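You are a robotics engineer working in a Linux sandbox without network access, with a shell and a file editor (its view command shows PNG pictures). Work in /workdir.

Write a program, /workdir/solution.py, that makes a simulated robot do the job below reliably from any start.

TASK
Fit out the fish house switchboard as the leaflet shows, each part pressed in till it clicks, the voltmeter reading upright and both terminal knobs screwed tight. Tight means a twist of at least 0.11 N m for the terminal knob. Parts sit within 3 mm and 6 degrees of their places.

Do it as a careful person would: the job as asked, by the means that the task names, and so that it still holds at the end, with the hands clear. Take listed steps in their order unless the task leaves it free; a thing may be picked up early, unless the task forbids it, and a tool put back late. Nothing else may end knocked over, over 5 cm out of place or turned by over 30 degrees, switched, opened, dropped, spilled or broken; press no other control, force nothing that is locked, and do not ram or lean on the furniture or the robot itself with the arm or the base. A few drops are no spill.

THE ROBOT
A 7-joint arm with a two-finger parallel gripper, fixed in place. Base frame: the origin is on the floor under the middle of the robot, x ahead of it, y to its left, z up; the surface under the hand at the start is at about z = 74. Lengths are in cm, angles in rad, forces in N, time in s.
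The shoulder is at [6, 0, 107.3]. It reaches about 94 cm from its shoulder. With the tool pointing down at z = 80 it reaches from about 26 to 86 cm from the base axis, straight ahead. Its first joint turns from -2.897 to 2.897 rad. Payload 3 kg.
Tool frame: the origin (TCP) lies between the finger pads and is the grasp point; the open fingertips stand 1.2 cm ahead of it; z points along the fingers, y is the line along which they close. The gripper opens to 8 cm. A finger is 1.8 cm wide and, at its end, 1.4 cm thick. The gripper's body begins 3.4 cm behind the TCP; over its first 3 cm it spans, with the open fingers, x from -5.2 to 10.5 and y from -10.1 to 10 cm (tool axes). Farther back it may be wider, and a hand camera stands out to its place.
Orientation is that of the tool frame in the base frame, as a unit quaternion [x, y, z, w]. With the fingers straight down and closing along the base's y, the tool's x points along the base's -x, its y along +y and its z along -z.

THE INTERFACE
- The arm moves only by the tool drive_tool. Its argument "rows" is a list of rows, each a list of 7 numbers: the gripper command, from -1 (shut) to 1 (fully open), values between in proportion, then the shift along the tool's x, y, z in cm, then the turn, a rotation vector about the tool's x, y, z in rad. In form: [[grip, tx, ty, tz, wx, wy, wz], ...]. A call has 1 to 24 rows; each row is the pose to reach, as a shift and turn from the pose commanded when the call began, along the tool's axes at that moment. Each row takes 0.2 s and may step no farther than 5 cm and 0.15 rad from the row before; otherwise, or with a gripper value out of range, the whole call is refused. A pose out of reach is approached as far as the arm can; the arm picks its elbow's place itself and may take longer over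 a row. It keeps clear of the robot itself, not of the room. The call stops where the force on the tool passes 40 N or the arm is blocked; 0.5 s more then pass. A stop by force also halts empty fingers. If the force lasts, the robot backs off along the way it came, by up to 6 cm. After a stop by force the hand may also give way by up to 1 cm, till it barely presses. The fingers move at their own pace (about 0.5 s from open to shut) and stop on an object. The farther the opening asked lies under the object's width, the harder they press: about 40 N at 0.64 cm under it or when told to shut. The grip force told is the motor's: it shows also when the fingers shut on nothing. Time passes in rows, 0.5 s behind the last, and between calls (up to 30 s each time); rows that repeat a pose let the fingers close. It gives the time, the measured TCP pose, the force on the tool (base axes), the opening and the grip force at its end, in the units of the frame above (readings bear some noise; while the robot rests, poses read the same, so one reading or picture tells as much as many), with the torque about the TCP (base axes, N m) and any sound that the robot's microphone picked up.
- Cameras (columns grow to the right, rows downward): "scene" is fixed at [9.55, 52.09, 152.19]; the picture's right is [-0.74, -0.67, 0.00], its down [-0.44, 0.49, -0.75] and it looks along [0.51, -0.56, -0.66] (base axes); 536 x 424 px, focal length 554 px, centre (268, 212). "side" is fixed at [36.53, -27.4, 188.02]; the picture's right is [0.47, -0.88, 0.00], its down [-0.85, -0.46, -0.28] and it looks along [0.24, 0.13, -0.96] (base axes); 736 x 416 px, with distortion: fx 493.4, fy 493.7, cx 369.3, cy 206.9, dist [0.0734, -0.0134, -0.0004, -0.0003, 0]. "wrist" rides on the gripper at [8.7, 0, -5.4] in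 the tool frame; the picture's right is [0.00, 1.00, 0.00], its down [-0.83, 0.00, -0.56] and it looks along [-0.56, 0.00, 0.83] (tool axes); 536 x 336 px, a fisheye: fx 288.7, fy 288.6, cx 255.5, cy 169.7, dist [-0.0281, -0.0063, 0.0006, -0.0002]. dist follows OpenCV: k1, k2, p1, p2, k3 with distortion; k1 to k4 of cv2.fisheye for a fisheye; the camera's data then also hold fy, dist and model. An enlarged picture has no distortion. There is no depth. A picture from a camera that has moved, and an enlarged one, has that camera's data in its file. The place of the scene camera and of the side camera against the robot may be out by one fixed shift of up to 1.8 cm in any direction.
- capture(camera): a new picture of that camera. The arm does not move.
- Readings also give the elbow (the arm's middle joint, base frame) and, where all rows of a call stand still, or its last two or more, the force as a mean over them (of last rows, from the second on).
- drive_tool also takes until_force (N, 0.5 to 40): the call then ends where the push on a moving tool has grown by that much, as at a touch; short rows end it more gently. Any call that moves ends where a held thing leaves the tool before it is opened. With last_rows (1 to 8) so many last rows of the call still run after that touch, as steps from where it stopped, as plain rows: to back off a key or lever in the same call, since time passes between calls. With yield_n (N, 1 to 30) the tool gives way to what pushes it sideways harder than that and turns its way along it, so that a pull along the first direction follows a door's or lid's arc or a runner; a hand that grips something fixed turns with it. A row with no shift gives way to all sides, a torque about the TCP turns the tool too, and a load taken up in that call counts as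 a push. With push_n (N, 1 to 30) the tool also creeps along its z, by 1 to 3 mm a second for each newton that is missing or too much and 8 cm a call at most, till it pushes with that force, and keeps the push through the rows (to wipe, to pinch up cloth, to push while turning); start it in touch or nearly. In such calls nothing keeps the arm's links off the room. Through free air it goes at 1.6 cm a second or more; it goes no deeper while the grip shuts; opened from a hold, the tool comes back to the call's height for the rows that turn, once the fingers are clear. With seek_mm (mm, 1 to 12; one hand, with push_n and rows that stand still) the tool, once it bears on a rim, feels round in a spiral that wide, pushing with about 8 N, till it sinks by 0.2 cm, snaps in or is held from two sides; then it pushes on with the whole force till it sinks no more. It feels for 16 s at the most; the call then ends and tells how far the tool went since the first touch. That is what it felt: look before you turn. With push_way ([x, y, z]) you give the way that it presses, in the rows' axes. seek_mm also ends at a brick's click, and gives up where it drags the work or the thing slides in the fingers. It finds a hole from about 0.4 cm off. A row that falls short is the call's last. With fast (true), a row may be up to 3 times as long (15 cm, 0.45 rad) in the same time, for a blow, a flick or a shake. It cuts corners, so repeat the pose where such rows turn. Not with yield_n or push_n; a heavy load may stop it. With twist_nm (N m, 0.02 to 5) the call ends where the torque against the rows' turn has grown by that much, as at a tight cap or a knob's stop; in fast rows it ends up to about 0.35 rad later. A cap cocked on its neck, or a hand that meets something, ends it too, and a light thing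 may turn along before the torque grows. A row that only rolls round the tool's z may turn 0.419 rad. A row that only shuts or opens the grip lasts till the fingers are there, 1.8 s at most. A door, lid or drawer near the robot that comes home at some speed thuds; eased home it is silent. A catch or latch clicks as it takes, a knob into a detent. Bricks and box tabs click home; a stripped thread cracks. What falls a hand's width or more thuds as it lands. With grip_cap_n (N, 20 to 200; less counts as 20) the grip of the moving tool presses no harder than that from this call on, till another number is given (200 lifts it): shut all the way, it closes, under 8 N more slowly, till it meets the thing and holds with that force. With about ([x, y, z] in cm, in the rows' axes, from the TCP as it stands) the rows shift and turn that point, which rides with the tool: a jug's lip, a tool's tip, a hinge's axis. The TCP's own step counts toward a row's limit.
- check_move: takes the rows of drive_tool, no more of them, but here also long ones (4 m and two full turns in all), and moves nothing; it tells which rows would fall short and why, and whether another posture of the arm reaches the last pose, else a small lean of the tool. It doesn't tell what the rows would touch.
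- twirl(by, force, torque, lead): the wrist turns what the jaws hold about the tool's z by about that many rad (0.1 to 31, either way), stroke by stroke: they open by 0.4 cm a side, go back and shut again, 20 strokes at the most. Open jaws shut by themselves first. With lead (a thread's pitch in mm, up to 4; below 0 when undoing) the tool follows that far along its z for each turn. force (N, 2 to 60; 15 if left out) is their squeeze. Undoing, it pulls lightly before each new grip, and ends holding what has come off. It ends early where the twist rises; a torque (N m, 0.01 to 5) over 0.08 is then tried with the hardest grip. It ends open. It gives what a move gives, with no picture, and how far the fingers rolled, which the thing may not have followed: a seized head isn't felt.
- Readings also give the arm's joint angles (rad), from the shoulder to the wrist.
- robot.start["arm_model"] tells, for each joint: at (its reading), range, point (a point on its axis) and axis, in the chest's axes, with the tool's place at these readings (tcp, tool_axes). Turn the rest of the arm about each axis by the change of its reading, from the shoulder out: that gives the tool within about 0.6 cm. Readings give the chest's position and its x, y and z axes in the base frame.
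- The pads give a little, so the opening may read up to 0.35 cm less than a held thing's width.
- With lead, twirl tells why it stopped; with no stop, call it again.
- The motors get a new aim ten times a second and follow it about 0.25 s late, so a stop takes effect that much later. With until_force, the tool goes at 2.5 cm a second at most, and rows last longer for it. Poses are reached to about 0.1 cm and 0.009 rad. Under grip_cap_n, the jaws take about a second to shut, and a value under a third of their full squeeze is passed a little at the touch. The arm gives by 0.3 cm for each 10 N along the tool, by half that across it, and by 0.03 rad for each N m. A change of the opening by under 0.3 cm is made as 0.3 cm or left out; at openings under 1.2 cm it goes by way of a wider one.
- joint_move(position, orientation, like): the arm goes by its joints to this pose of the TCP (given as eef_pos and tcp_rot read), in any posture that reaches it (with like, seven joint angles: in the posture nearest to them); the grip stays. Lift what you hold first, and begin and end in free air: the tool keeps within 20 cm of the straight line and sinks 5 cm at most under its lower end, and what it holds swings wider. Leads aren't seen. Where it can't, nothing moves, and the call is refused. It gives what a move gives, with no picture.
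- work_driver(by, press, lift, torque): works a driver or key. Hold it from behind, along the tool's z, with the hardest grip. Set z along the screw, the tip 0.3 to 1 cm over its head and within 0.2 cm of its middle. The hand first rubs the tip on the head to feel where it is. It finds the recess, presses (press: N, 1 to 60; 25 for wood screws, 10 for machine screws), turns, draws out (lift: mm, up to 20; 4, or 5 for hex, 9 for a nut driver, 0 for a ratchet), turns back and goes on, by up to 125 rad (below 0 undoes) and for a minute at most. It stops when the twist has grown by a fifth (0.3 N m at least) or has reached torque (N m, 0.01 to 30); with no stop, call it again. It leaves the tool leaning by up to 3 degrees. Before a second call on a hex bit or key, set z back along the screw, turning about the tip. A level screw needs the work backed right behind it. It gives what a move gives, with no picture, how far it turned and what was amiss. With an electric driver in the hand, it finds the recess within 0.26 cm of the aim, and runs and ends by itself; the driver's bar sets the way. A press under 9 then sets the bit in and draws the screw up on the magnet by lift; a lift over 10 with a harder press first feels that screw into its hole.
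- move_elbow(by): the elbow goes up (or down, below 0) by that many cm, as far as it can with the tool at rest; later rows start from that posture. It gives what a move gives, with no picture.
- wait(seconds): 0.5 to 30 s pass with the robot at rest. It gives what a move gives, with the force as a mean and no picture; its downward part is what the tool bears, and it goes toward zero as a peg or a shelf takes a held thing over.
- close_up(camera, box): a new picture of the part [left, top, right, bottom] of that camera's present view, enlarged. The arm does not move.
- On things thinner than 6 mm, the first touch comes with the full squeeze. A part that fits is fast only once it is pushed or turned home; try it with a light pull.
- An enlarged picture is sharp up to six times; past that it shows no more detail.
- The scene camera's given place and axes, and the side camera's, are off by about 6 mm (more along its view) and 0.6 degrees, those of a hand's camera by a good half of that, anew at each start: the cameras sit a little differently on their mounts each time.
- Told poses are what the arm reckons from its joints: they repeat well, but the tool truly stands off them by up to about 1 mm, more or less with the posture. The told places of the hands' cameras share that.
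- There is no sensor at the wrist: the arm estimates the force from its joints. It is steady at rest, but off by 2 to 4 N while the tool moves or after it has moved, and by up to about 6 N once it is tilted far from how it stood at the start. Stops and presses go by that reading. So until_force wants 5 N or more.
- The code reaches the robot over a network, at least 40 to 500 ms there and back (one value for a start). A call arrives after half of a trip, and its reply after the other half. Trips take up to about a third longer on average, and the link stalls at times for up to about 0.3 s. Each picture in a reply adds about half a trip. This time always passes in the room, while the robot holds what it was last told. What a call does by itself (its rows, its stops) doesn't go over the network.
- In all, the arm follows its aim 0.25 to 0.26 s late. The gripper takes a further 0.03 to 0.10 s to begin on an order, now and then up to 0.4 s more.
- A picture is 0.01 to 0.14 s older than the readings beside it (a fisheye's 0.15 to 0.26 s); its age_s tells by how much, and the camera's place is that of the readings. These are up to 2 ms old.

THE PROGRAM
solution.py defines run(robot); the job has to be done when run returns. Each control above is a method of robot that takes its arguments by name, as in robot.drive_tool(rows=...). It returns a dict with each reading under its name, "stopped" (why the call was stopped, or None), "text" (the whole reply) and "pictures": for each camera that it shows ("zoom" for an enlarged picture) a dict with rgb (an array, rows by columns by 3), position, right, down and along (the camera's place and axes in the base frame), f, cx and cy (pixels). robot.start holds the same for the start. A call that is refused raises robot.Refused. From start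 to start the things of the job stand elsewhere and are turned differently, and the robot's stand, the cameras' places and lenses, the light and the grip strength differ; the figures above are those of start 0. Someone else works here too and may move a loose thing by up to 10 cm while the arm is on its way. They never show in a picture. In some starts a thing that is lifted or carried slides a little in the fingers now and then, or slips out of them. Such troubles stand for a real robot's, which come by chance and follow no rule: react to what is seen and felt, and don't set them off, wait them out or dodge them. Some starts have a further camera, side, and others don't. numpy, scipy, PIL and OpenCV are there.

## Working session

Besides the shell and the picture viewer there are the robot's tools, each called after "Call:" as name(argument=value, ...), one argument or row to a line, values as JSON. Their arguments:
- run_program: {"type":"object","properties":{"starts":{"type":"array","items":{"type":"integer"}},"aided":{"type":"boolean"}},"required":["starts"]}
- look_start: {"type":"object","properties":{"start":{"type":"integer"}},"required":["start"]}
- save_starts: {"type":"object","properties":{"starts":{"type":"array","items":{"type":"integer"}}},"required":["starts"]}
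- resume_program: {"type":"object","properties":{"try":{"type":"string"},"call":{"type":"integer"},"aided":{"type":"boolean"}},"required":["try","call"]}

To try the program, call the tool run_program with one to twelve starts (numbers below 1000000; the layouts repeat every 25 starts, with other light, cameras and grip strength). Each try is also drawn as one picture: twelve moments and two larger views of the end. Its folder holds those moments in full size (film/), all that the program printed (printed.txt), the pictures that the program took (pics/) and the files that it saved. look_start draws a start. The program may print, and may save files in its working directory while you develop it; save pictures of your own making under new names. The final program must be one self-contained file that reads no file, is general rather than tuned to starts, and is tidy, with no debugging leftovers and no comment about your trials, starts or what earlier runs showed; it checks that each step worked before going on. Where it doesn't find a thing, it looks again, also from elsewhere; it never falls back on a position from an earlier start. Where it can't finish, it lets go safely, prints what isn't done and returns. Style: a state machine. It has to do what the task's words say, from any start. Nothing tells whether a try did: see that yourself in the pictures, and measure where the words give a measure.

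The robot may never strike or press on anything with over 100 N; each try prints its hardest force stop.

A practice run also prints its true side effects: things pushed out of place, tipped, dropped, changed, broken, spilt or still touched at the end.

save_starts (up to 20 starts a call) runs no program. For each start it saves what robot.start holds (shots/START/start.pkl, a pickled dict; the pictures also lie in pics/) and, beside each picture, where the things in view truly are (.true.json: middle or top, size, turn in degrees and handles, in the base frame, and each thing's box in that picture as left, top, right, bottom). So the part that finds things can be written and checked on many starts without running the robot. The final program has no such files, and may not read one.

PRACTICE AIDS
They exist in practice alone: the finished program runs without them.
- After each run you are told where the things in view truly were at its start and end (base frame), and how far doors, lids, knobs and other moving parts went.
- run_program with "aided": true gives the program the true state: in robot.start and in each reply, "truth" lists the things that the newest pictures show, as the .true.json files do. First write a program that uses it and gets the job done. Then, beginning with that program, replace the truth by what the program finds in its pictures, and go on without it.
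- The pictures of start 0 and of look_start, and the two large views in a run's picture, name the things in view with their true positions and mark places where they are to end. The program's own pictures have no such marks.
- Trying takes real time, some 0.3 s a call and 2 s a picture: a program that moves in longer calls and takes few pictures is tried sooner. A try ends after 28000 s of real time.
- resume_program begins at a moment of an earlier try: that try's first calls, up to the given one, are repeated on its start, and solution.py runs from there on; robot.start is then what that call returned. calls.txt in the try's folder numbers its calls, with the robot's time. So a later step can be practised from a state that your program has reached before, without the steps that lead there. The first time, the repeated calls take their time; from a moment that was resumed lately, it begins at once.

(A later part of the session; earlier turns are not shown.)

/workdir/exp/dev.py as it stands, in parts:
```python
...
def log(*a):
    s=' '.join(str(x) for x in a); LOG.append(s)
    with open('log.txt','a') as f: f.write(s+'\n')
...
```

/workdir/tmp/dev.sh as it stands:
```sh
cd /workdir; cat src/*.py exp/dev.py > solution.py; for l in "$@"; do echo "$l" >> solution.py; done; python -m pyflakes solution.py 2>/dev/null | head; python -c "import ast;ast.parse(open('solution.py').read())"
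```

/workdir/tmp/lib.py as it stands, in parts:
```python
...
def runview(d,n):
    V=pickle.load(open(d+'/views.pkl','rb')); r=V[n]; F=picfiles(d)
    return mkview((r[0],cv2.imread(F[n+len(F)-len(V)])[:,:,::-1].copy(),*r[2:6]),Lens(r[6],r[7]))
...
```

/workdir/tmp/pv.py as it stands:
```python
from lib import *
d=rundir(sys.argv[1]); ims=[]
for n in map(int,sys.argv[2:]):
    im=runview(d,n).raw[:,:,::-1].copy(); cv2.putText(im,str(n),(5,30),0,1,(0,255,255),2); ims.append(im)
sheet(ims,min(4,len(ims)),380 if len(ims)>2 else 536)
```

Call:
run_program(
  starts=[0,1],
)

```text
start 0: the program ran to its end; ended at 410 s after 251 calls; force stops 3, the hardest at 40 N; side effects: none; picture: runs/018_start0/film.png
truly, at the start (base frame, cm): flat fuse middle [78.1, -4.2, 74.2], turned -166.0 degrees; flat fuse middle [48.3, -33.3, 74.2], turned 114.0 degrees; flat fuse middle [45.8, -25.9, 74.2], turned 135.0 degrees; flat fuse middle [60.9, -29.1, 74.2], turned -113.0 degrees; flat fuse middle [36.9, -34.1, 74.2], turned 130.0 degrees; flat fuse middle [43.3, -31.7, 74.2], turned 55.0 degrees; fuse cover middle [75.9, -32.7, 75.2], turned -67.0 degrees; cube relay middle [46.9, 8.7, 75.4], turned -149.0 degrees; cube relay middle [78.0, 18.3, 75.4], turned 0.0 degrees; rocker switch middle [46.2, -0.1, 75.2], turned -107.0 degrees; rocker switch middle [68.6, 14.0, 75.2], turned 137.0 degrees; rocker switch middle [51.8, -26.7, 75.2], turned 37.0 degrees; voltmeter middle [79.3, 3.4, 75.8], turned 41.0 degrees; usb charger middle [59.8, 25.5, 75.8], turned -153.0 degrees; power outlet middle [59.8, 5.4, 75.8], turned -8.0 degrees; dome lamp middle [87.9, 25.1, 75.7], turned -157.0 degrees
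truly, at the end (base frame, cm): flat fuse middle [63.6, -20.1, 79.9], turned 90.0 degrees; flat fuse middle [48.3, -33.3, 74.2], turned 114.0 degrees; flat fuse middle [45.8, -25.9, 74.2], turned 135.0 degrees; flat fuse middle [60.9, -29.1, 74.2], turned -113.0 degrees; flat fuse middle [63.6, -22.6, 79.9], turned 90.0 degrees; flat fuse middle [61.0, -20.1, 79.9], turned 90.0 degrees; fuse cover middle [75.9, -32.7, 75.2], turned -67.0 degrees; cube relay middle [46.9, 8.7, 75.4], turned -149.0 degrees; cube relay middle [78.0, 18.3, 75.4], turned 0.0 degrees; rocker switch middle [46.2, -0.1, 75.2], turned -107.0 degrees; rocker switch middle [68.6, 14.0, 75.2], turned 137.0 degrees; rocker switch middle [51.8, -26.7, 75.2], turned 37.0 degrees; voltmeter middle [79.3, 3.4, 75.8], turned 41.0 degrees; usb charger middle [59.8, 25.5, 75.8], turned -153.0 degrees; power outlet middle [59.8, 5.4, 75.8], turned -8.0 degrees; dome lamp middle [87.9, 25.1, 75.7], turned -157.0 degrees
Not fitted: red fuse
Not fitted: yellow fuse
Not fitted: blue fuse
Not fitted: fuse cover
Not fitted: red knob
Not fitted: black knob
Not fitted: voltmeter
Not fitted: USB charger
Not fitted: power outlet
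Not fitted: lamp
Not fitted: relay
Not fitted: relay
Not fitted: green rocker
Not fitted: blue rocker
Not fitted: red rocker
be ra UNTANGLE@75 bo [1] ra bo [2] be ra bo [3] CHOOSE>SURVEY@165 UNTANGLE@189 CHOOSE>SURVEY@218 CHOOSE>FINISH@250
calls 251 pics 108 t 410.3 cpu 101 real 453

start 1: the program ran to its end; ended at 1482 s after 750 calls; force stops 11, the hardest at 45 N; side effects: none; picture: runs/018_start1/film.png
truly, at the start (base frame, cm): flat fuse middle [60.1, -34.9, 74.2], turned 24.0 degrees; flat fuse middle [67.1, -10.4, 74.2], turned -131.0 degrees; flat fuse middle [47.9, -9.9, 74.2], turned -61.0 degrees; flat fuse middle [76.5, -1.5, 74.2], turned 57.0 degrees; flat fuse middle [48.1, 6.5, 74.2], turned -35.0 degrees; flat fuse middle [74.1, -13.4, 74.2], turned -121.0 degrees; fuse cover middle [46.0, -1.8, 75.2], turned 21.0 degrees; cube relay middle [35.5, 27.1, 75.4], turned -123.0 degrees; cube relay middle [48.6, 11.5, 75.4], turned 24.0 degrees; rocker switch middle [73.1, 48.0, 75.2], turned -75.0 degrees; rocker switch middle [73.0, 30.0, 75.2], turned 4.0 degrees; rocker switch middle [48.5, 17.0, 75.2], turned 9.0 degrees; voltmeter middle [80.3, 39.7, 75.8], turned 154.0 degrees; usb charger middle [42.8, 35.1, 75.8], turned 167.0 degrees; power outlet middle [52.5, 32.1, 75.8], turned -92.0 degrees; dome lamp middle [76.7, 10.1, 75.7], turned 99.0 degrees
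truly, at the end (base frame, cm): flat fuse middle [63.6, -0.1, 79.9], turned -90.0 degrees; flat fuse middle [63.6, -2.6, 79.9], turned -90.0 degrees; flat fuse middle [61.0, 0.0, 79.9], turned -90.0 degrees; flat fuse middle [58.4, 0.0, 79.9], turned -90.0 degrees; flat fuse middle [58.4, -2.5, 79.9], turned -90.0 degrees; fuse cover middle [61.0, -1.3, 80.0], turned -90.0 degrees; cube relay middle [35.5, 27.1, 75.4], turned -123.0 degrees; cube relay middle [43.0, 12.2, 75.4], turned 27.0 degrees; rocker switch middle [73.1, 48.0, 75.2], turned -75.0 degrees; rocker switch middle [73.0, 30.0, 75.2], turned 4.0 degrees; rocker switch middle [47.0, 20.1, 75.2], turned 9.0 degrees; voltmeter middle [69.8, 19.5, 77.7], turned -90.0 degrees; usb charger middle [69.8, 13.8, 77.7], turned 90.0 degrees; power outlet middle [69.8, 8.2, 77.8], turned -70.0 degrees; dome lamp middle [71.2, -11.8, 76.3], turned 55.0 degrees; terminal knob middle [70.2, 1.2, 79.9], turned -141.0 degrees
Not fitted: lamp
Not fitted: relay
Not fitted: relay
Not fitted: green rocker
Not fitted: blue rocker
Not fitted: red rocker
be ra bo [1] be ra bo [2] be be ra bo [3] be ra bo [4] be be be be be ra bo [5] be GRASP>SURVEY@348 UNTANGLE@350 UNTANGLE@363 ra bo [6] be bo [7] bo [8] be bo [9] be bo [10] bo [11] bo PRESS>PUT_BACK@511 be bo PRESS>PUT_BACK@533 be bo PRESS>PUT_BACK@554 be bo PRESS>PUT_BACK@575 be bo [12] be be bo PRESS>PUT_BACK@637 be bo PRESS>PUT_BACK@658 be bo PRESS>PUT_BACK@678 be bo PRESS>PUT_BACK@699 be bo PRESS>PUT_BACK@720 be bo PRESS>PUT_BACK@741 be CHOOSE>FINISH@749
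calls 750 pics 102 t 1482.3 cpu 66 real 1334
```

```bash
cd /workdir
L=runs/018_start1/log.txt; awk '/^CHOOSE c49[0-9]/{p=1} p' $L | head -48 | cut -c1-200;  echo ......; awk '/^CHOOSE c5[7-9][0-9]/{p=1} p' $L | grep -v "rows [12] at" | head -110 | cut -c1-200
```

```text
CHOOSE c498 t1096 cpu52
  >> 11 power outlet [52.5  31.94 75.69] sl0 y-6 -> board [69.79  8.08 78.29] tilt -0 width 3.6
APPROACH c498 t1096 cpu53
   c499 t1100 rows 12 at [52.5  31.93 80.33] err [-0.01 -0.01 -0.01] 0.3 F [ 0.4 -0.6  0.8] w 4.93 q [ 0.3  0.5  0.3  2.1 -0.3  0.5 -0.6] dq [-0.3  0.3 -0. ]  
   c500 look v78 [52.5  31.94 75.69] 3.9621941434419834
    look_again power outlet [52.5  31.94 75.69] sl0 y-6 -> power outlet [52.6 32.  75.7] sl0 y-9 0.99
GRASP c500 t1100 cpu53
   c501 t1101 rows 3 at [52.61 32.02 80.34] err [ 0.01  0.02 -0.01] 0.2 F [0.2 0.2 0.3] w 4.93  
   c502 t1103 rows 3u at [52.61 32.04 77.8 ] err [ 0.01  0.04 -0.05] 0.2 F [ 0.2 -0.9  0.6] w 4.93  
   c503 t1104 rows 1 at [52.6  32.03 77.8 ] err [ 0.    0.03 -0.05] 0.2 F [ 0.3 -0.9  0.6] w 3.46  
CARRY c503 t1104 cpu53
   c504 t1105 rows 2 at [52.57 31.99 82.99] err [-0.03 -0.01 -0.02] 0.2 F [ 0.7 -2.2 -0.7] w 3.46  
   c505 t1109 rows 13 at [69.78  8.11 83.11] err [-0.03  0.01  0.02] 0.3 F [ 0.3 -2.2 -1.1] w 3.46 q [-0.   0.6  0.2  1.9 -0.1  0.7 -0.6] dq [-0.2  0.1 -0. ]  
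ALIGN c505 t1109 cpu53
   c506 look v79 [69.79  8.08 79.99] 4.462194143441984
    in hand [ 0.05 -0.05 -0.01] [ 0.62  0.68 -2.9 ] 0.98
    board fit [ 0.01 -0.05 -0.03] -0.02 0.98 len 22 [63.99  7.94 78.06]
INSERT c506 t1109 cpu53
   c507 t1111 rows 8 at [69.85  8.11 81.93] err [0.03 0.03 0.28] 0.2 F [-2.9 -1.4  6.2] w 3.46 q [-0.   0.6  0.2  1.8 -0.1  0.7 -0.5] dq [-0.2  0.2 -0. ]  
    probe -> [0. 0. 0.] height 2.38
PRESS c507 t1111 cpu53
   c508 t1114 rows 9 at [69.83  8.09 79.7 ] err [0.01 0.01 0.5 ] 0.3 F [-5.2 -0.5 10.7] w 3.46 q [-0.   0.7  0.1  1.8 -0.1  0.6 -0.5] dq [-0.1  0.2 -0. ]  
   c509 t1115 rows 2 at [69.83  8.1  79.69] err [0.01 0.02 0.84] 0.3 F [-9.1 -0.9 18.8] w 3.46  
   c510 t1116 rows 2 at [69.83  8.11 79.69] err [0.01 0.03 1.19] 0.4 F [-12.   -1.4  25. ] w 3.46  
   c511 t1117 rows 2 at [69.83  8.11 79.73] err [0.01 0.03 1.58] 0.1 F [ 0.8 -1.3 -0.3] w 3.46  STOP stopped in row 2: the force on the tool passed its limit at 40 N (the readings are from after the s
    press -> False height over catch 0.03
PUT_BACK c511 t1117 cpu53
   c512 t1118 rows 1 at [69.86  8.12 82.83] err [ 0.03  0.01 -0.17] 0.1 F [ 1.  -0.3 -0.6] w 3.46  
CARRY c512 t1118 cpu53
   c513 t1119 rows 1 at [69.84  8.11 85.31] err [ 0.01  0.   -0.19] 0.0 F [ 0.2 -1.7 -0.3] w 3.46  
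   c514 t1122 rows 10 at [ 70.93 -11.92  82.88] err [ 0.02  0.01 -0.15] 0.5 F [ 0.5 -1.1  1. ] w 3.46 q [-0.4  0.7  0.2  1.8 -0.2  0.7 -1.5] dq [-0.2  0.2 -0. ]  
SET_DOWN c514 t1122 cpu53
   c515 t1124 rows 5u at [ 70.97 -11.95  77.97] err [ 0.06 -0.02 -0.11] 0.5 F [ 1.  -1.3 -0.5] w 3.46  
   c516 t1126 rows 3 at [ 70.99 -11.96  77.78] err [ 0.08 -0.03  0.25] 0.4 F [-1.9 -1.6  6.5] w 3.46  
   c517 t1126 rows 1 at [ 71.   -11.96  77.78] err [ 0.09 -0.03  0.  ] 0.5 F [-0.6 -1.7  3. ] w 3.46  
   c518 t1127 rows 1 at [ 70.92 -11.9   77.67] err [ 0.01  0.03 -0.11] 0.5 F [ 0.1 -1.4  0.1] w 4.97  
   c519 t1128 rows 1 at [ 70.94 -11.93  80.11] err [ 0.03  0.   -0.17] 0.5 F [ 0.6 -1.   0.3] w 4.97  
CHOOSE c519 t1128 cpu53
  >> 11 power outlet [ 70.94 -12.02  75.69] sl1 y-6 -> board [69.79  8.08 78.29] tilt 1 width 3.6
APPROACH c519 t1128 cpu54
   c520 t1130 rows 3 at [ 71.   -11.98  80.25] err [ 0.07  0.01 -0.09] 0.4 F [ 0.1 -1.1 -0.6] w 4.97  
   c521 look v80 [ 70.94 -12.02  75.69] 3.9621941434419834
    look_again power outlet [ 70.94 -12.02  75.69] sl1 y-6 -> power outlet [ 71.1  -12.11  75.7 ] sl1 y-10 0.96
GRASP c521 t1130 cpu54
   c522 t1132 rows 3 at [ 71.16 -12.07  80.25] err [ 0.07  0.   -0.1 ] 0.5 F [ 0.2 -1.2  0.6] w 4.97  
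   c523 t1133 rows 3u at [ 71.15 -12.12  77.7 ] err [ 0.06 -0.05 -0.15] 0.5 F [-0.1 -1.9  0.4] w 4.97  
   c524 t1135 rows 1 at [ 71.15 -12.12  77.71] err [ 0.06 -0.05 -0.14] 0.5 F [-0.1 -1.7  0.3] w 3.46  
CARRY c524 t1135 cpu54
......
CHOOSE c583 t1220 cpu57
  >> 11 power outlet [ 70.94 -12.02  75.69] sl1 y-21 -> board [69.79  8.08 78.29] tilt 1 width 3.6
APPROACH c583 t1220 cpu57
   c584 t1222 rows 3 at [ 71.09 -11.99  80.21] err [ 0.13  0.01 -0.13] 0.3 F [ 1.5 -1.1 -0.1] w 4.86  
   c585 look v86 [ 70.94 -12.02  75.69] 3.9621941434419834
    look_again power outlet [ 70.94 -12.02  75.69] sl1 y-21 -> power outlet [ 71.05 -12.06  75.69] sl1 y-25 0.93
GRASP c585 t1222 cpu57
   c586 t1223 rows 3 at [ 71.21 -12.07  80.21] err [ 0.14 -0.03 -0.13] 0.3 F [ 1.  -1.1  0.2] w 4.86  
   c587 t1225 rows 3u at [ 71.18 -12.01  77.69] err [ 0.11  0.03 -0.15] 0.3 F [ 0.5 -0.6  1.1] w 4.86  
CARRY c588 t1226 cpu57
   c590 t1231 rows 13 at [69.84  8.21 82.95] err [ 0.06  0.03 -0.07] 0.1 F [-0.6 -1.6 -0.3] w 3.46 q [-0.2  0.6  0.3  1.8 -0.3  0.7 -1.3] dq [-0.3  0.3 -0. ]  
ALIGN c590 t1231 cpu57
   c591 look v87 [69.79  8.08 79.99] 4.462194143441984
    in hand [ 0.03 -0.05 -0.02] [ 0.75 -0.1  -2.56] 0.98
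    board fit [ 0.03 -0.01 -0.04] -0.00 1.00 len 35 [64.02  7.98 78.06]
INSERT c591 t1231 cpu57
   c592 t1234 rows 8 at [69.82  8.22 81.88] err [0.02 0.01 0.31] 0.5 F [-5.  -0.6  6.8] w 3.46 q [-0.1  0.7  0.3  1.8 -0.3  0.7 -1.2] dq [-0.3  0.3 -0. ]  
   c593 t1236 rows 8 at [69.99  8.2  82.08] err [ 0.03 -0.01  0.51] 0.6 F [-6.5 -2.1 12.3] w 3.46 q [-0.1  0.7  0.3  1.8 -0.3  0.7 -1.2] dq [-0.3  0.3 -0. ]  
   c594 t1238 rows 8 at [69.74  8.23 81.5 ] err [ 0.1   0.02 -0.07] 0.5 F [0.6 0.1 0.4] w 3.46 q [-0.1  0.7  0.3  1.8 -0.3  0.7 -1.2] dq [-0.3  0.3 -0. ]  
    probe -> [-0.16 -0.    0.  ] height 2.03
PRESS c594 t1238 cpu57
   c595 t1241 rows 9 at [69.79  8.22 79.66] err [0.15 0.01 0.54] 0.5 F [-5.3 -1.4 11.8] w 3.46 q [-0.1  0.7  0.3  1.8 -0.3  0.7 -1.2] dq [-0.3  0.3 -0. ]  
    press -> True height over catch 0.01
CHECK c600 t1246 cpu58
CHOOSE c600 t1246 cpu58
  >> 12 lamp [76.59 10.01 75.64] sl81 y-81 -> bench [ 74.85 -12.26  75.65] tilt 0 width None
APPROACH c600 t1246 cpu59
   c601 t1252 rows 18 at [76.69 10.06 80.23] err [ 0.1   0.05 -0.06] 0.4 F [ 0.1 -1.4  0.5] w 6.37 q [0.1 0.9 0.  1.5 0.  0.8 0.1] dq [-0.  0.  0.]  
   c602 look v88 [76.59 10.01 75.64] 4.150450808982825
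    look_again lamp [76.59 10.01 75.64] sl81 y-81 -> lamp [76.64  9.98 75.64] sl81 y-81 0.94
GRASP c602 t1252 cpu59
   c603 t1253 rows 3 at [76.76 10.   80.25] err [ 0.12  0.02 -0.05] 0.4 F [ 0.4 -1.1 -0.1] w 6.37  
   c604 t1256 rows 5u at [76.74  9.98 75.71] err [ 0.1   0.   -0.08] 0.4 F [-0.5 -2.2  1.1] w 6.37  
CARRY c605 t1257 cpu59
   c607 t1261 rows 9 at [ 75.15 -12.01  81.22] err [ 0.09  0.04 -0.11] 0.2 F [-1.3 -1.  -1.3] w 4.86 q [-0.1  0.8 -0.1  1.6  0.1  0.8  0.3] dq [ 0.1 -0.1 -0. ]  
SET_DOWN c607 t1261 cpu59
   c608 t1264 rows 6u at [ 75.15 -12.03  75.97] err [ 0.09  0.02 -0.03] 0.3 F [ 1.6 -1.3  1.2] w 4.86  
   c609 t1265 rows 3 at [ 75.28 -12.05  75.77] err [0.22 0.   0.32] 0.3 F [-1.6  0.2  7.1] w 4.86  
CHOOSE c612 t1268 cpu59
  >> 12 lamp [ 74.94 -12.03  75.61] sl81 y-111 -> bench [ 74.92 -20.03  76.46] tilt 48 width 3.6
APPROACH c612 t1268 cpu59
   c613 t1273 rows 21 at [ 74.74 -12.8   80.51] err [ 0.11  0.02 -0.06] 0.3 F [-0.2 -1.6  3.5] w 4.86 q [-0.4  0.9  0.1  1.5  0.9  1.   0.9] dq [-0.1  0.1  0.1]  
   c614 look v89 [ 74.94 -12.03  75.61] 4.150450808982825
    look_again lamp [ 74.94 -12.03  75.61] sl81 y-111 -> lamp [ 75.43 -12.11  75.63] sl81 y-109 0.92
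GRASP c614 t1273 cpu59
   c615 t1274 rows 3 at [ 75.21 -12.86  80.45] err [ 0.07  0.05 -0.12] 0.4 F [ 1.7 -1.7  4. ] w 4.86  
   c616 t1277 rows 5u at [ 75.26 -12.92  75.75] err [ 0.12 -0.01 -0.09] 0.4 F [ 1.6 -3.4  3.7] w 4.86  
CARRY c617 t1278 cpu59
   c619 t1284 rows 21 at [ 74.99 -20.01  82.16] err [ 0.07  0.01 -0.12] 0.1 F [-0.6 -0.5 -0.7] w 3.49 q [ 0.3  0.9 -0.6  1.8  0.2  0.1  0.7] dq [ 0.6 -1.2  0.2]  
SET_DOWN c619 t1284 cpu59
   c620 t1287 rows 5u at [ 75.04 -20.01  77.25] err [ 0.12  0.01 -0.09] 0.1 F [-1.5  0.2 -0.4] w 3.49  
   c621 t1288 rows 3 at [ 75.09 -20.02  77.09] err [0.17 0.   0.3 ] 0.4 F [-3.4  0.8  6.2] w 3.49  
CHOOSE c624 t1291 cpu59
  >> 12 lamp [ 74.92 -20.03  76.21] sl0 y-51 -> board [63.99  8.09 78.3 ] tilt -0 width 3.6
APPROACH c624 t1291 cpu60
   c625 t1294 rows 11 at [ 75.03 -19.93  80.23] err [ 0.11  0.1  -0.08] 0.5 F [ 0.1 -1.2 -0.2] w 4.9 q [-0.1  0.9 -0.3  1.5  0.3  0.8  0.5] dq [ 0.3 -0.3 -0. ]  
   c626 look v90 [ 74.92 -20.03  76.21] 4.150450808982825
    look_again lamp [ 74.92 -20.03  76.21] sl0 y-51 -> lamp [ 75.05 -20.    76.22] sl0 y-54 0.91
GRASP c626 t1294 cpu60
   c627 t1296 rows 3 at [ 75.18 -19.96  80.25] err [ 0.13  0.04 -0.07] 0.5 F [-1.6 -0.8  0.3] w 4.9  
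   c628 t1298 rows 3u at [ 75.15 -20.01  77.74] err [ 0.1  -0.01 -0.08] 0.2 F [-0.7  0.1 -1. ] w 4.9  
CARRY c629 t1299 cpu60
   c631 t1303 rows 13 at [64.08  8.07 82.95] err [ 0.05  0.03 -0.1 ] 0.2 F [ 0.2 -0.5 -0.7] w 3.46 q [ 0.4  0.5 -0.2  2.1  0.2  0.6  0.8] dq [ 0.2 -0.2 -0. ]  
ALIGN c631 t1303 cpu60
   c632 look v91 [63.99  8.09 80.  ] 4.650450808982825
    in hand [ 0.06 -0.04 -0.05] [ 0.18 -0.27  0.09] 0.87
    board fit [-0.04 -0.05  0.01] -0.01 0.94 len 42 [63.95  7.94 78.1 ]
INSERT c632 t1303 cpu60
   c633 t1306 rows 8 at [64.09  7.99 81.87] err [0.03 0.02 0.26] 0.2 F [-4.7 -1.   7.6] w 3.46 q [ 0.4  0.5 -0.2  2.1  0.2  0.6  0.8] dq [ 0.2 -0.2 -0. ]  
    probe -> [0. 0. 0.] height 2.36
PRESS c633 t1306 cpu60
   c634 t1308 rows 9 at [64.03  8.01 79.7 ] err [-0.03  0.04  0.54] 0.3 F [-10.7  -3.5  15.1] w 3.46 q [ 0.3  0.6 -0.2  2.1  0.2  0.5  0.8] dq [ 0.2 -0.2 -0. ]  
    press -> False height over catch 0.03
PUT_BACK c637 t1312 cpu60
CARRY c638 t1313 cpu60
   c640 t1317 rows 12 at [ 71.1  -12.17  82.73] err [ 0.11 -0.03 -0.19] 0.3 F [-0.6 -0.7  0.1] w 3.46 q [ 0.1  0.7 -0.4  1.7  0.3  0.8  1.1] dq [ 0.4 -0.3 -0. ]  
SET_DOWN c640 t1317 cpu60
   c641 t1319 rows 5u at [ 71.09 -12.19  77.85] err [ 0.1  -0.05 -0.14] 0.3 F [-0.5 -0.9  0.3] w 3.46  
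   c642 t1321 rows 3 at [ 71.13 -12.2   77.81] err [ 0.14 -0.06  0.37] 0.1 F [-2.4 -1.3  9.6] w 3.46  
CHOOSE c645 t1323 cpu60
  >> 12 lamp [ 70.94 -12.02  76.23] sl0 y-84 -> board [63.99  8.09 78.3 ] tilt -0 width 3.6
APPROACH c645 t1323 cpu61
   c646 t1326 rows 7 at [ 71.   -12.01  80.19] err [ 0.05  0.   -0.14] 0.3 F [-0.3  0.   1.3] w 4.93  
   c647 look v92 [ 70.94 -12.02  76.23] 4.150450808982825
    look_again lamp [ 70.94 -12.02  76.23] sl0 y-84 -> lamp [ 71.03 -11.89  76.24] sl0 y-83 0.88
GRASP c647 t1326 cpu61
   c648 t1328 rows 3 at [ 71.12 -11.9   80.19] err [ 0.08 -0.02 -0.15] 0.3 F [ 1.  -1.6  0.8] w 4.93  
   c649 t1329 rows 3u at [ 71.16 -11.86  77.68] err [ 0.12  0.02 -0.16] 0.4 F [ 0.3 -0.5  0.2] w 4.93  
CARRY c650 t1331 cpu61
   c652 t1335 rows 12 at [64.02  8.09 82.85] err [ 0.04 -0.   -0.14] 0.2 F [-0.5 -1.3 -0.1] w 3.46 q [ 0.3  0.5 -0.2  2.1  0.2  0.6  0.8] dq [ 0.2 -0.2 -0. ]  
ALIGN c652 t1335 cpu61
   c653 look v93 [63.99  8.09 80.  ] 4.650450808982825
    in hand [ 0.02 -0.03 -0.03] [-0.59 -0.17  2.05] 0.94
    board fit [-0.04 -0.05 -0.  ] -0.01 0.94 len 41 [63.95  7.94 78.09]
INSERT c653 t1335 cpu61
   c654 t1337 rows 8 at [64.01  8.03 81.83] err [ 0.03 -0.02  0.26] 0.3 F [-5.4 -1.6  8.9] w 3.46 q [ 0.3  0.5 -0.2  2.1  0.2  0.6  0.8] dq [ 0.2 -0.2 -0. ]  
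    probe -> [0. 0. 0.] height 2.36
PRESS c654 t1337 cpu61
   c655 t1340 rows 9 at [63.98  8.06 79.65] err [-0.    0.01  0.53] 0.4 F [-12.7  -2.4  16.2] w 3.42 q [ 0.3  0.6 -0.2  2.1  0.2  0.5  0.8] dq [ 0.2 -0.2 -0. ]  
    press -> False height over catch 0.12
PUT_BACK c658 t1343 cpu61
CARRY c659 t1344 cpu61
   c661 t1348 rows 9 at [55.09 28.03 82.69] err [ 0.03  0.   -0.19] 0.2 F [-0.7 -1.5 -0.6] w 3.42 q [ 0.7  0.5 -0.2  2.2  0.1  0.5  1.4] dq [ 0.1 -0.1 -0. ]  
SET_DOWN c661 t1348 cpu61
   c662 t1350 rows 5u at [55.13 28.   77.84] err [ 0.07 -0.03 -0.16] 0.2 F [-0.6 -0.2  0.8] w 3.42  
   c663 t1351 rows 3 at [55.19 28.01 77.72] err [ 0.13 -0.02  0.27] 0.3 F [-2.6 -2.4 12.1] w 3.46  
CHOOSE c666 t1354 cpu61
  >> 12 lamp [55.03 28.02 76.28] sl0 y-55 -> board [63.99  8.09 78.3 ] tilt -0 width 3.6
APPROACH c666 t1354 cpu62
   c667 t1357 rows 7 at [55.05 28.02 80.22] err [ 0.03 -0.   -0.16] 0.4 F [ 0.  -1.7  0.8] w 4.93  
```

View /workdir/runs/018_start1/film.png

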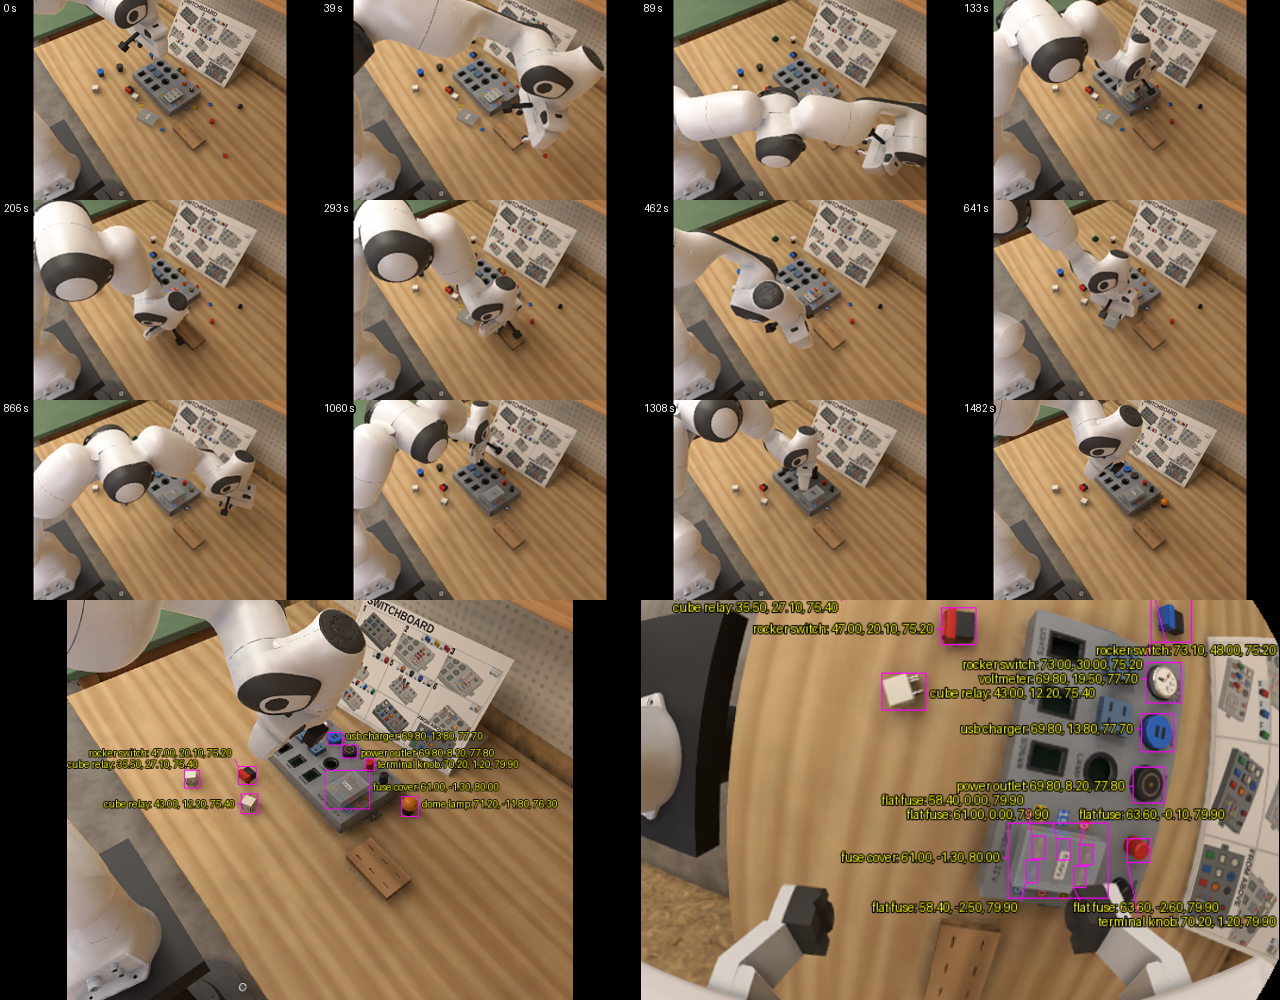

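```bash
cd /workdir && cat > tmp/lg.sh <<'E'
# lg.sh RUN from to : log lines between two call numbers
d=$(ls -d /workdir/runs/*$1 | tail -1)
awk -v a=$2 -v b=$3 '{ if (match($0,/ c[0-9]+ /)) c=substr($0,RSTART+2,RLENGTH-3)+0 } c>=a && c<=b' $d/log.txt | grep -v "^[A-Z_]* c[0-9]* t" | sed 's/  */ /g; s/stopped in row//; s/(the readings are.*//' | cut -c1-${4:-190}
E
sh tmp/lg.sh 018_start0 66 90; echo; sh tmp/lg.sh 018_start0 160 168;  sh tmp/lg.sh 018_start0 184 192; echo ------; grep ">>\|look_again\|NO ROUTE\|UNT" runs/018_start1/log.txt | sed -n 18,62p | cut -c1-150
```

```text
 c66 t107 rows 1 at [50.14 20.81 75.47] err [-0.01 -0.01 -0.02] 0.2 F [ 2. 1.5 -1.5] w 1.8 
 c67 t108 rows 2 at [50.12 20.81 80.66] err [-0.03 -0.01 0.02] 0.2 F [ 1.9 1.4 -1.5] w 1.8 
 c69 t119 rows 12 at [ 51.91 -34.75 78.65] err [-0.02 0.03 0.04] 0.1 F [2.8 0.9 0. ] w 1.8 q [-1.6 0.9 0.9 2.3 0.4 -0.2 -1.4] dq [-0.9 1.4 0.6] 
 c70 t121 rows 7 at [ 52.01 -34.82 77.32] err [ 0.08 -0.04 0.11] 0.2 F [1.9 0.4 2.6] w 1.8 
 probe -> [0. 0. 0.] height 0.26
 c71 t122 rows 1 at [ 51.99 -34.81 77.33] err [ 0.06 -0.03 0.01] 0.2 F [1.9 0.4 1.1] w 1.8 
 c72 t123 rows 1 at [ 51.99 -34.82 77.33] err [ 0.06 -0.04 0.01] 0.1 F [1.9 0.2 0.6] w 3.2 
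 c73 t124 rows 1 at [ 51.96 -34.8 80.07] err [ 0.03 -0.02 0.02] 0.3 F [ 1.3 2.1 -0.8] w 3.2 
 >> 0 red fuse [ 53.12 -34.78 76.03] sl0 y90 -> board [ 63.55 -20.03 79.56] tilt 0 width 0.48
 c74 t126 rows 6 at [ 51.94 -34.79 96.04] err [ 0.01 -0.01 0.04] 0.1 F [ 0.3 1.2 -0.9] w 1.8 
 UNTANGLE
 c76 t134 rows 17 at [ 53.11 -34.87 80.42] err [-0.01 -0.09 0.06] 0.3 F [0.9 0.4 0.3] w 1.8 q [-0.5 0.5 -0.1 2.1 0.1 0.5 -2.3] dq [ 0.1 -0.1 -0. ] 
 c77 look v36 [ 53.12 -34.78 76.03] 2.8596323032349593
 look_again red fuse [ 53.12 -34.78 76.03] sl0 y90 -> red fuse [ 53.17 -34.77 76.07] sl1 y90 1.00
 c78 t136 rows 3 at [ 53.19 -34.76 80.42] err [-0. 0.01 0.03] 0.2 F [1.2 0.3 0.3] w 1.8 
 c79 t138 rows 4u at [ 53.18 -34.79 77.14] err [-0.01 -0.02 -0.04] 0.3 F [1.4 0.1 1.3] w 1.8 
 c80 t139 rows 1 at [ 53.2 -34.79 77.23] err [ 0.01 -0.02 0.05] 0.2 F [1.8 0. 1.6] w 0.41 
 c81 t140 rows 1 at [ 53.18 -34.77 81.22] err [-0.01 -0. -0.05] 0.3 F [1.6 0.5 1.1] w 0.41 
 c82 t142 rows 10 at [ 63.51 -20.06 82.61] err [-0.04 -0.01 0.04] 0.2 F [0.8 0.5 0.1] w 0.41 q [-0.3 0.5 -0.1 2. 0.1 0.6 -2. ] dq [ 0.1 -0.1 -0. ] 
 c83 look v37 [ 63.55 -20.03 80.29] 3.3596323032349593
 in hand [ 0. -0.01 0.01] [ 0.02 0.47 -0. ] 0.69
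 board fit [0.05 0.01 0.01] 0.00 0.88 len 28 [ 63.98 -11.97 78.17]
 c84 t145 rows 7 at [ 63.59 -20.1 81.55] err [-0. -0.05 0.36] 0.2 F [-1.1 0.4 6.7] w 0.41 
 probe -> [0. 0. 0.] height 0.51
 c85 t146 rows 1 at [ 63.59 -20.11 81.43] err [-0. -0.06 0.51] 0.2 F [-3.1 1.4 11.6] w 0.41 
 c86 t147 rows 2 at [ 63.59 -20.11 81.42] err [-0. -0.06 0.85] 0.4 F [-3.4 1. 16.4] w 0.41 
 c87 t148 rows 2 at [ 63.61 -20.1 81.41] err [ 0.02 -0.05 1.19] 0.4 F [-6. 2. 22.6] w 0.41 
 c88 t149 rows 2 at [ 63.62 -20.09 80.98] err [ 0.03 -0.04 1.11] 0.3 F [ 1.5 -0.2 0.6] w 0.41 snap STOP  2: the force on the tool passed its limit at 40 N 
 press -> True height over catch -0.44
 c89 t151 rows 1 at [ 63.62 -20.09 80.98] err [0. 0. 0.] 0.0 F [1.5 0. 0.7] w 1.33 
 c90 t152 rows 1 at [ 63.6 -20.1 83.74] err [-0.02 -0.01 0.03] 0.0 F [0.6 0.6 0.3] w 1.33 
 >> 1 yellow fuse [ 36.78 -34.08 74.2 ] sl89 y40 -> rack [ 53.12 -34.78 75.74] tilt 52 width 1.88

 c160 t269 rows 1 at [ 61.01 -20.1 81.42] err [ 0.04 -0.09 0.56] 0.5 F [-5.1 1.1 13.3] w 0.41 
 c161 t270 rows 2 at [ 61.01 -20.08 81.34] err [ 0.04 -0.07 0.83] 0.4 F [-5.3 0.2 19.3] w 0.41 
 c162 t271 rows 2 at [ 61.03 -20.08 81.33] err [ 0.06 -0.07 1.17] 0.4 F [-8.2 1.4 27.3] w 0.41 
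 c163 t272 rows 2 at [ 61.02 -20.07 80.92] err [ 0.05 -0.06 1.11] 0.3 F [ 0.8 -0.6 1.3] w 0.41 snap STOP  2: the force on the tool passed its limit at 40 N 
 press -> True height over catch -0.44
 c164 t274 rows 1 at [ 61.01 -20.07 80.91] err [-0.01 0. -0.01] 0.0 F [ 1.2 -0.1 0.6] w 1.33 
 c165 t274 rows 1 at [ 61.09 -20.02 83.6 ] err [ 0.07 0.05 -0.05] 0.0 F [ 1.4 -0.5 0.3] w 1.33 
 c166 t278 rows 8 at [74. -6.68 97.58] err [ 0.03 -0.03 0.01] 0.3 F [ 1.7 0.5 -1.1] w 7.96 q [ 0.6 0.6 -0.7 1.8 -0. 0.8 -1.9] dq [ 0.7 -0.5 0.1] 
 c167 look v45
 c168 look v46 [ 60.7 -29.28 74.96] 3
 recognise at [ 60.7 -29.28 74.96] -> None
 c184 look v59
 c185 look v60 [46.09 0.12 74.96] 3.94657504608926
 recognise at [46.09 0.12 74.96] -> green rocker [46.1 -0.07 75.15] sl83 y73
 c186 look v61 [46.96 9.61 74.96] 4.353089379340941
 recognise at [46.96 9.61 74.96] -> relay [46.8 8.67 75.37] sl90 y31
 c187 t310 rows 9 at [40.54 11.84 97.61] err [ 1.53 -12.06 0.02] 17.3 F [ 3.1 0.4 -0.9] w 7.96 q [ 2.9 0.6 -2.3 2.9 0.1 0.6 -1.9] dq [ 2.3 -0.7 0.1] 
 c188 t311 rows 3 at [40.55 11.81 97.6 ] err [ 0.01 -0.03 -0.01] 0.1 F [ 3. 0.5 -0.8] w 7.96 
 UNTANGLE
 c191 t324 rows 2 at [39.01 23.91 97.64] err [-0. 0.01 0.05] 0.3 F [ 2.8 -0.6 -0.7] w 7.96 q [ 0.5 -0.3 0.3 2.7 -0.5 0.7 -1.5] dq [-0.3 -0.1 0. ] 
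 c192 look v62
------
    look_again blue fuse [ 42.97 -12.86  74.13] sl89 y177 -> blue fuse [ 42.91 -12.95  74.13] sl89 y177 0.98
  >> 2 blue fuse [ 42.93 -15.96  74.13] sl89 y-153 -> rack [ 53.13 -14.78  75.68] tilt 52 width 1.88
    look_again blue fuse [ 42.93 -15.96  74.13] sl89 y-153 -> blue fuse [ 43.06 -15.91  74.14] sl89 y-153 1.00
  >> 2 blue fuse [ 53.13 -14.78  75.97] sl0 y-90 -> board [60.97 -0.05 79.49] tilt 0 width 0.48
    look_again blue fuse [ 53.13 -14.78  75.97] sl0 y-90 -> blue fuse [ 53.2  -14.79  75.96] sl1 y-90 1.00
  >> 3 red fuse [76.42 -1.53 74.13] sl89 y-33 -> bench [ 66.92 -27.72  74.09] tilt 0 width 1.88
    look_again red fuse [76.42 -1.53 74.13] sl89 y-33 -> red fuse [76.59 -1.46 74.13] sl89 y-33 0.94
  >> 3 red fuse [ 66.91 -28.01  74.1 ] sl89 y-93 -> rack [ 56.73 -14.79  75.68] tilt 52 width 1.88
    look_again red fuse [ 66.91 -28.01  74.1 ] sl89 y-93 -> red fuse [ 66.9  -27.92  74.1 ] sl89 y-92 1.00
  >> 3 red fuse [ 56.73 -14.79  75.97] sl0 y-90 -> board [60.97 -2.55 79.49] tilt 0 width 0.48
    look_again red fuse [ 56.73 -14.79  75.97] sl0 y-90 -> red fuse [ 56.8  -14.77  76.03] sl1 y-90 1.00
  >> 4 fuse cover [45.93 -1.74 75.1 ] sl0 y21 -> bench [46.96 -3.97 73.9 ] tilt 15 width None
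    look_again fuse cover [45.93 -1.74 75.1 ] sl0 y21 -> fuse cover [46.   -1.83 75.09] sl0 y21 0.98
  >> 4 red rocker [48.44 16.99 75.1 ] sl83 y-171 -> bench [46.67 19.98 75.16] tilt 15 width None
    look_again red rocker [48.44 16.99 75.1 ] sl83 y-171 -> red rocker [48.52 16.96 75.11] sl83 y-171 0.87
  >> 4 relay [48.5  11.43 75.3 ] sl90 y-156 -> bench [43.63 12.33 75.32] tilt 15 width None
    look_again relay [48.5  11.43 75.3 ] sl90 y-156 -> relay [48.6  11.46 75.3 ] sl90 y-156 0.90
  >> 4 yellow fuse [48.09  6.55 74.13] sl89 y-125 -> bench [ 43.2  -15.84  74.13] tilt 15 width None
    look_again yellow fuse [48.09  6.55 74.13] sl89 y-125 -> yellow fuse [48.08  6.46 74.13] sl89 y-125 1.00
  >> 4 yellow fuse [ 42.93 -15.96  74.13] sl89 y-155 -> rack [ 53.13 -14.78  75.68] tilt 52 width 1.88
    look_again yellow fuse [ 42.93 -15.96  74.13] sl89 y-155 -> yellow fuse [ 42.95 -16.04  74.14] sl89 y-165 1.00
  >> 4 yellow fuse [ 42.95 -16.04  74.14] sl89 y-165 -> bench [ 43.14 -15.76  74.13] tilt 15 width 1.88
    look_again yellow fuse [ 42.95 -16.04  74.14] sl89 y-165 -> yellow fuse [ 42.92 -16.14  74.14] sl89 y-166 1.00
  >> 4 yellow fuse [ 42.93 -15.96  74.13] sl89 y-135 -> rack [ 53.13 -14.78  75.68] tilt 52 width 1.88
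    look_again yellow fuse [ 42.93 -15.96  74.13] sl89 y-135 -> yellow fuse [ 43.03 -15.88  74.14] sl89 y-135 1.00
  >> 4 yellow fuse [ 53.13 -14.78  75.97] sl0 y-90 -> board [58.37 -0.05 79.49] tilt 0 width 0.48
    look_again yellow fuse [ 53.13 -14.78  75.97] sl0 y-90 -> yellow fuse [ 53.24 -14.8   75.96] sl0 y-90 1.00
  >> 5 blue fuse [ 73.96 -13.43  74.13] sl89 y149 -> bench [ 67.03 -36.26  74.09] tilt 0 width 1.88
    look_again blue fuse [ 73.96 -13.43  74.13] sl89 y149 -> blue fuse [ 74.11 -13.43  74.13] sl89 y149 0.99
  >> 5 blue fuse [ 66.89 -36.01  74.09] sl89 y119 -> rack [ 56.73 -14.79  75.68] tilt 52 width 1.88
    look_again blue fuse [ 66.89 -36.01  74.09] sl89 y119 -> blue fuse [ 66.92 -36.07  74.1 ] sl89 y117 0.99
    UNTANGLE
  >> 5 blue fuse [ 66.94 -35.99  74.13] sl89 y117 -> rack [ 56.73 -14.79  75.68] tilt 52 width 1.88
    look_again blue fuse [ 66.94 -35.99  74.13] sl89 y117 -> blue fuse [ 66.94 -36.09  74.14] sl89 y118 0.99
    UNTANGLE
  >> 5 blue fuse [ 56.73 -14.79  75.97] sl0 y-90 -> board [58.37 -2.55 79.49] tilt 0 width 0.48
    look_again blue fuse [ 56.73 -14.79  75.97] sl0 y-90 -> blue fuse [ 56.85 -14.77  76.04] sl1 y-90 1.00
  >> 6 fuse cover [46.96 -3.97 75.1 ] sl0 y-69 -> bench [ 42.91 -27.96  73.89] tilt 15 width 5.66
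    look_again fuse cover [46.96 -3.97 75.1 ] sl0 y-69 -> fuse cover [46.96 -4.03 75.09] sl0 y-64 0.94
  >> 6 fuse cover [46.96 -4.03 75.09] sl0 y-64 -> bench [ 42.91 -27.96  73.88] tilt 15 width 5.66
    look_again fuse cover [46.96 -4.03 75.09] sl0 y-64 -> fuse cover [46.97 -4.01 75.08] sl0 y-64 0.93
  >> 6 fuse cover [ 42.91 -27.96  75.08] sl0 y-94 -> board [60.97 -1.3  78.69] tilt 0 width 5.66
    look_again fuse cover [ 42.91 -27.96  75.08] sl0 y-94 -> fuse cover [ 42.91 -27.92  75.08] sl0 y-93 0.82
  >> 7 red knob [ 67.48 -20.64  74.79] sl0 y-3 -> board [70.17  1.18 78.88] tilt -0 width 2.0
    look_again red knob [ 67.48 -20.64  74.79] sl0 y-3 -> red knob [ 67.48 -20.73  74.78] sl0 y-5 0.98
```

```bash
cd /workdir && sh tmp/lg.sh 018_start1 342 365; grep -h "probe\|in hand\|board fit\|press ->\|twirl" runs/018_start1/log.txt | head -56 | cut -c1-170
```

```text
 c342 t566 rows 1 at [ 66.58 -35.37 75.18] err [0.04 0.01 0. ] 0.2 F [ 0.9 -2.1 0.7] w 3.2 
 c343 t566 rows 1 at [ 66.47 -35.36 77.86] err [-0.07 0.02 -0.05] 0.2 F [ 0.4 -0.9 1. ] w 3.2 
 >> 5 blue fuse [ 66.89 -36.01 74.09] sl89 y119 -> rack [ 56.73 -14.79 75.68] tilt 52 width 1.88
 c344 t569 rows 11 at [ 66.45 -35.13 80.5 ] err [ 0.04 -0.01 -0.04] 0.3 F [-3.2 0.4 -0.4] w 3.2 q [ 0.3 1.1 -0.8 1.9 0.5 -0.3 -2.5] dq [ 0.8 -2.5 0.7] 
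 c345 look v58 [ 66.89 -36.01 74.09] 2.8596323032349593
 look_again blue fuse [ 66.89 -36.01 74.09] sl89 y119 -> blue fuse [ 66.92 -36.07 74.1 ] sl89 y117 0.99
 c346 t571 rows 3 at [ 66.44 -35.18 80.51] err [-0.02 -0. -0.03] 0.2 F [-1.4 -0.1 -1.6] w 3.2 
 c347 t573 rows 5u at [ 66.5 -35.13 77.79] err [0.04 0.05 2.23] 0.3 F [-2.8 -0.7 0.5] w 3.2 STOP  4: the arm was blocked (forearm on something outside); the commanded pose is now the measure
 c348 t574 rows 1 at [ 66.46 -35.19 80.55] err [-0.04 -0.06 0.01] 0.2 F [-2. 1.2 -0.1] w 3.2 
 c349 t576 rows 6 at [ 66.45 -35.15 95.97] err [-0.05 -0.02 -0.03] 0.3 F [-2.2 0.3 0.4] w 7.96 
 UNTANGLE
 c351 t585 rows 20 at [ 64.12 -31.15 95.48] err [-0.03 -0.01 -0.03] 0.2 F [-1.3 -1. -0.3] w 7.96 q [-0.2 0.4 -0.3 2. -0.3 0.4 -2.3] dq [ 0.3 -0.2 0. ] 
 c352 look v59
 c353 look v60 [ 66.78 -35.73 74.89] 3
 recognise at [ 66.78 -35.73 74.89] -> blue fuse [ 66.94 -35.99 74.13] sl89 y117
 >> 5 blue fuse [ 66.94 -35.99 74.13] sl89 y117 -> rack [ 56.73 -14.79 75.68] tilt 52 width 1.88
 c354 t588 rows 6 at [ 66.51 -35.09 80.56] err [0.03 0.01 0.02] 0.2 F [-1.2 1. 0.4] w 3.17 
 c355 look v61 [ 66.94 -35.99 74.13] 2.8596323032349593
 look_again blue fuse [ 66.94 -35.99 74.13] sl89 y117 -> blue fuse [ 66.94 -36.09 74.14] sl89 y118 0.99
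 c356 t589 rows 3 at [ 66.45 -35.18 80.55] err [-0.02 0.02 0.01] 0.2 F [-1.9 1. 0.1] w 3.17 
 c357 t592 rows 5u at [ 66.42 -35.18 75.57] err [-0.05 0.02 -0.03] 0.2 F [-2.9 0.7 -0.2] w 3.17 
 c358 t593 rows 2 at [ 66.47 -35.17 75.44] err [-0. 0.03 0.29] 0.3 F [-3.8 0.5 6.8] w 3.2 
 c359 t594 rows 1 at [ 66.47 -35.17 75.44] err [-0. 0.03 -0.02] 0.2 F [-2.7 -0.1 0.9] w 3.17 
 c360 t595 rows 1 at [ 66.46 -35.17 75.44] err [-0.01 0.03 -0.02] 0.2 F [-2.7 -0.1 0.5] w 1.8 
 c361 t596 rows 2 at [ 66.45 -35.2 80.6 ] err [-0.02 -0. 0.03] 0.3 F [-1.8 0.4 0.4] w 1.8 
 c362 t598 rows 6 at [ 66.42 -35.22 95.97] err [-0.05 -0.02 -0.03] 0.1 F [-2.9 -0.1 0.9] w 1.8 
 UNTANGLE
 c365 t609 rows 7 at [ 57.94 -14.76 78.61] err [0.02 0.04 0.03] 0.2 F [ 0.6 -1.1 0. ] w 1.8 q [-0.2 0.8 -0. 1.7 -0.1 1.3 -3.3] dq [ 0. -0. 0.] 
    board fit [ 0.52  0.28 -0.81] -0.12 0.96 len 325 [63.68  8.07 77.39]
    probe -> [0. 0. 0.] height 0.29
    in hand [ 0.02 -0.01 -0.01] [ 0.03 -0.23 -0.01] 0.92
    board fit [ 0.03 -0.   -0.  ] -0.02 0.92 len 29 [64.02  7.99 78.09]
    probe -> [0. 0. 0.] height 0.45
    press -> True height over catch -0.43
    probe -> [0. 0. 0.] height 0.27
    in hand [ 0.01 -0.    0.02] [0.01 0.1  0.01] 1.00
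    board fit [ 0.05 -0.02 -0.02] 0.01 0.82 len 31 [64.04  7.97 78.08]
    probe -> [0. 0. 0.] height 0.41
    press -> True height over catch -0.42
    probe -> [0. 0. 0.] height 0.23
    in hand [-0.   -0.    0.03] [ 0.01  0.05 -0.  ] 0.72
    board fit [ 0.01 -0.02 -0.01] -0.03 0.81 len 23 [64.    7.97 78.08]
    probe -> [0. 0. 0.] height 0.49
    press -> True height over catch -0.41
    probe -> [0. 0. 0.] height 0.29
    in hand [-0.    0.02 -0.  ] [-0.05  0.65  0.03] 0.87
    board fit [ 0.06 -0.   -0.02] -0.00 0.83 len 41 [64.05  7.99 78.08]
    probe -> [0. 0. 0.] height 0.51
    press -> True height over catch -0.29
    probe -> [0. 0. 0.] height 0.31
    in hand [ 0.   -0.01 -0.  ] [ 0.03 -0.26 -0.02] 0.76
    board fit [ 0.05 -0.04 -0.05] -0.04 0.83 len 27 [64.04  7.95 78.04]
    probe -> [0. 0. 0.] height 0.44
    press -> True height over catch -0.37
    probe -> [0. 0. 0.] height 0.22
    in hand [-0.02 -0.    0.03] [0.02 0.49 0.01] 1.00
    board fit [ 0.03 -0.02 -0.01] -0.01 0.94 len 34 [64.02  7.97 78.08]
    probe -> [0. 0. 0.] height 0.44
    press -> True height over catch -0.36
    in hand [ 0.09 -0.03 -0.02] [-0.04  0.12 -0.29] 0.86
    board fit [ 0.11 -0.14  0.  ] 0.01 1.00 len 45 [64.09  7.85 78.1 ]
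    probe -> [0. 0. 0.] height 0.26
    press -> True height over catch -0.15
    in hand [ 0.   -0.03  0.06] [ 0.01 -0.23  0.03] 0.99
    board fit [-0.01 -0.09  0.  ] -0.00 0.86 len 15 [63.98  7.91 78.1 ]
    probe -> [0. 0. 0.] height 0.58
   c423 twirl [70.14  1.16 80.9 ] None {'ft_torque': [0.13, -0.15, 0.04], 'fingers rolled': 17.628, 'strokes': 7}
   c424 twirl [70.17  1.16 80.55] None {'ft_torque': [0.18, -0.13, 0.12], 'fingers rolled': 18.85, 'strokes': 7}
   c425 twirl [70.18  1.21 80.5 ] the twist at the wrist rose to the torque asked for {'ft_torque': [0.14, -0.26, 0.01], 'fingers rolled': 0.733, 'strokes': 2}
    in hand [-0.05 -0.03  0.06] [ 0.01  0.01 -0.23] 0.99
    board fit [ 0.03 -0.04 -0.02] 0.01 0.86 len 19 [64.02  7.95 78.08]
    probe -> [0. 0. 0.] height 0.58
   c450 twirl [70.16 -3.85 80.91] None {'ft_torque': [0.13, -0.3, 0.1], 'fingers rolled': 18.5, 'strokes': 7}
   c451 twirl [70.16 -3.87 80.75] None {'ft_torque': [0.16, -0.06, 0.09], 'fingers rolled': 18.85, 'strokes': 7}
   c452 twirl [70.18 -3.83 80.74] the twist at the wrist rose to the torque asked for {'ft_torque': [0.12, -0.18, 0.28], 'fingers rolled': 0.209, 'strokes': 2}
    in hand [ 0.06 -0.04  0.03] [0.08 0.03 0.11] 0.97
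    board fit [ 0.01 -0.01 -0.01] 0.02 0.95 len 32 [64.    7.98 78.08]
    probe -> [0. 0. 0.] height 2.12
    press -> True height over catch -0.08
    in hand [-0.04 -0.03 -0.  ] [-0.35 -0.2  -0.91] 0.99
    board fit [ 0.04 -0.03 -0.02] 0.01 0.91 len 32 [64.03  7.96 78.08]
    probe -> [0. 0. 0.] height 2.38
    press -> True height over catch -0.10
    in hand [ 0.05 -0.05 -0.01] [ 0.62  0.68 -2.9 ] 0.98
```

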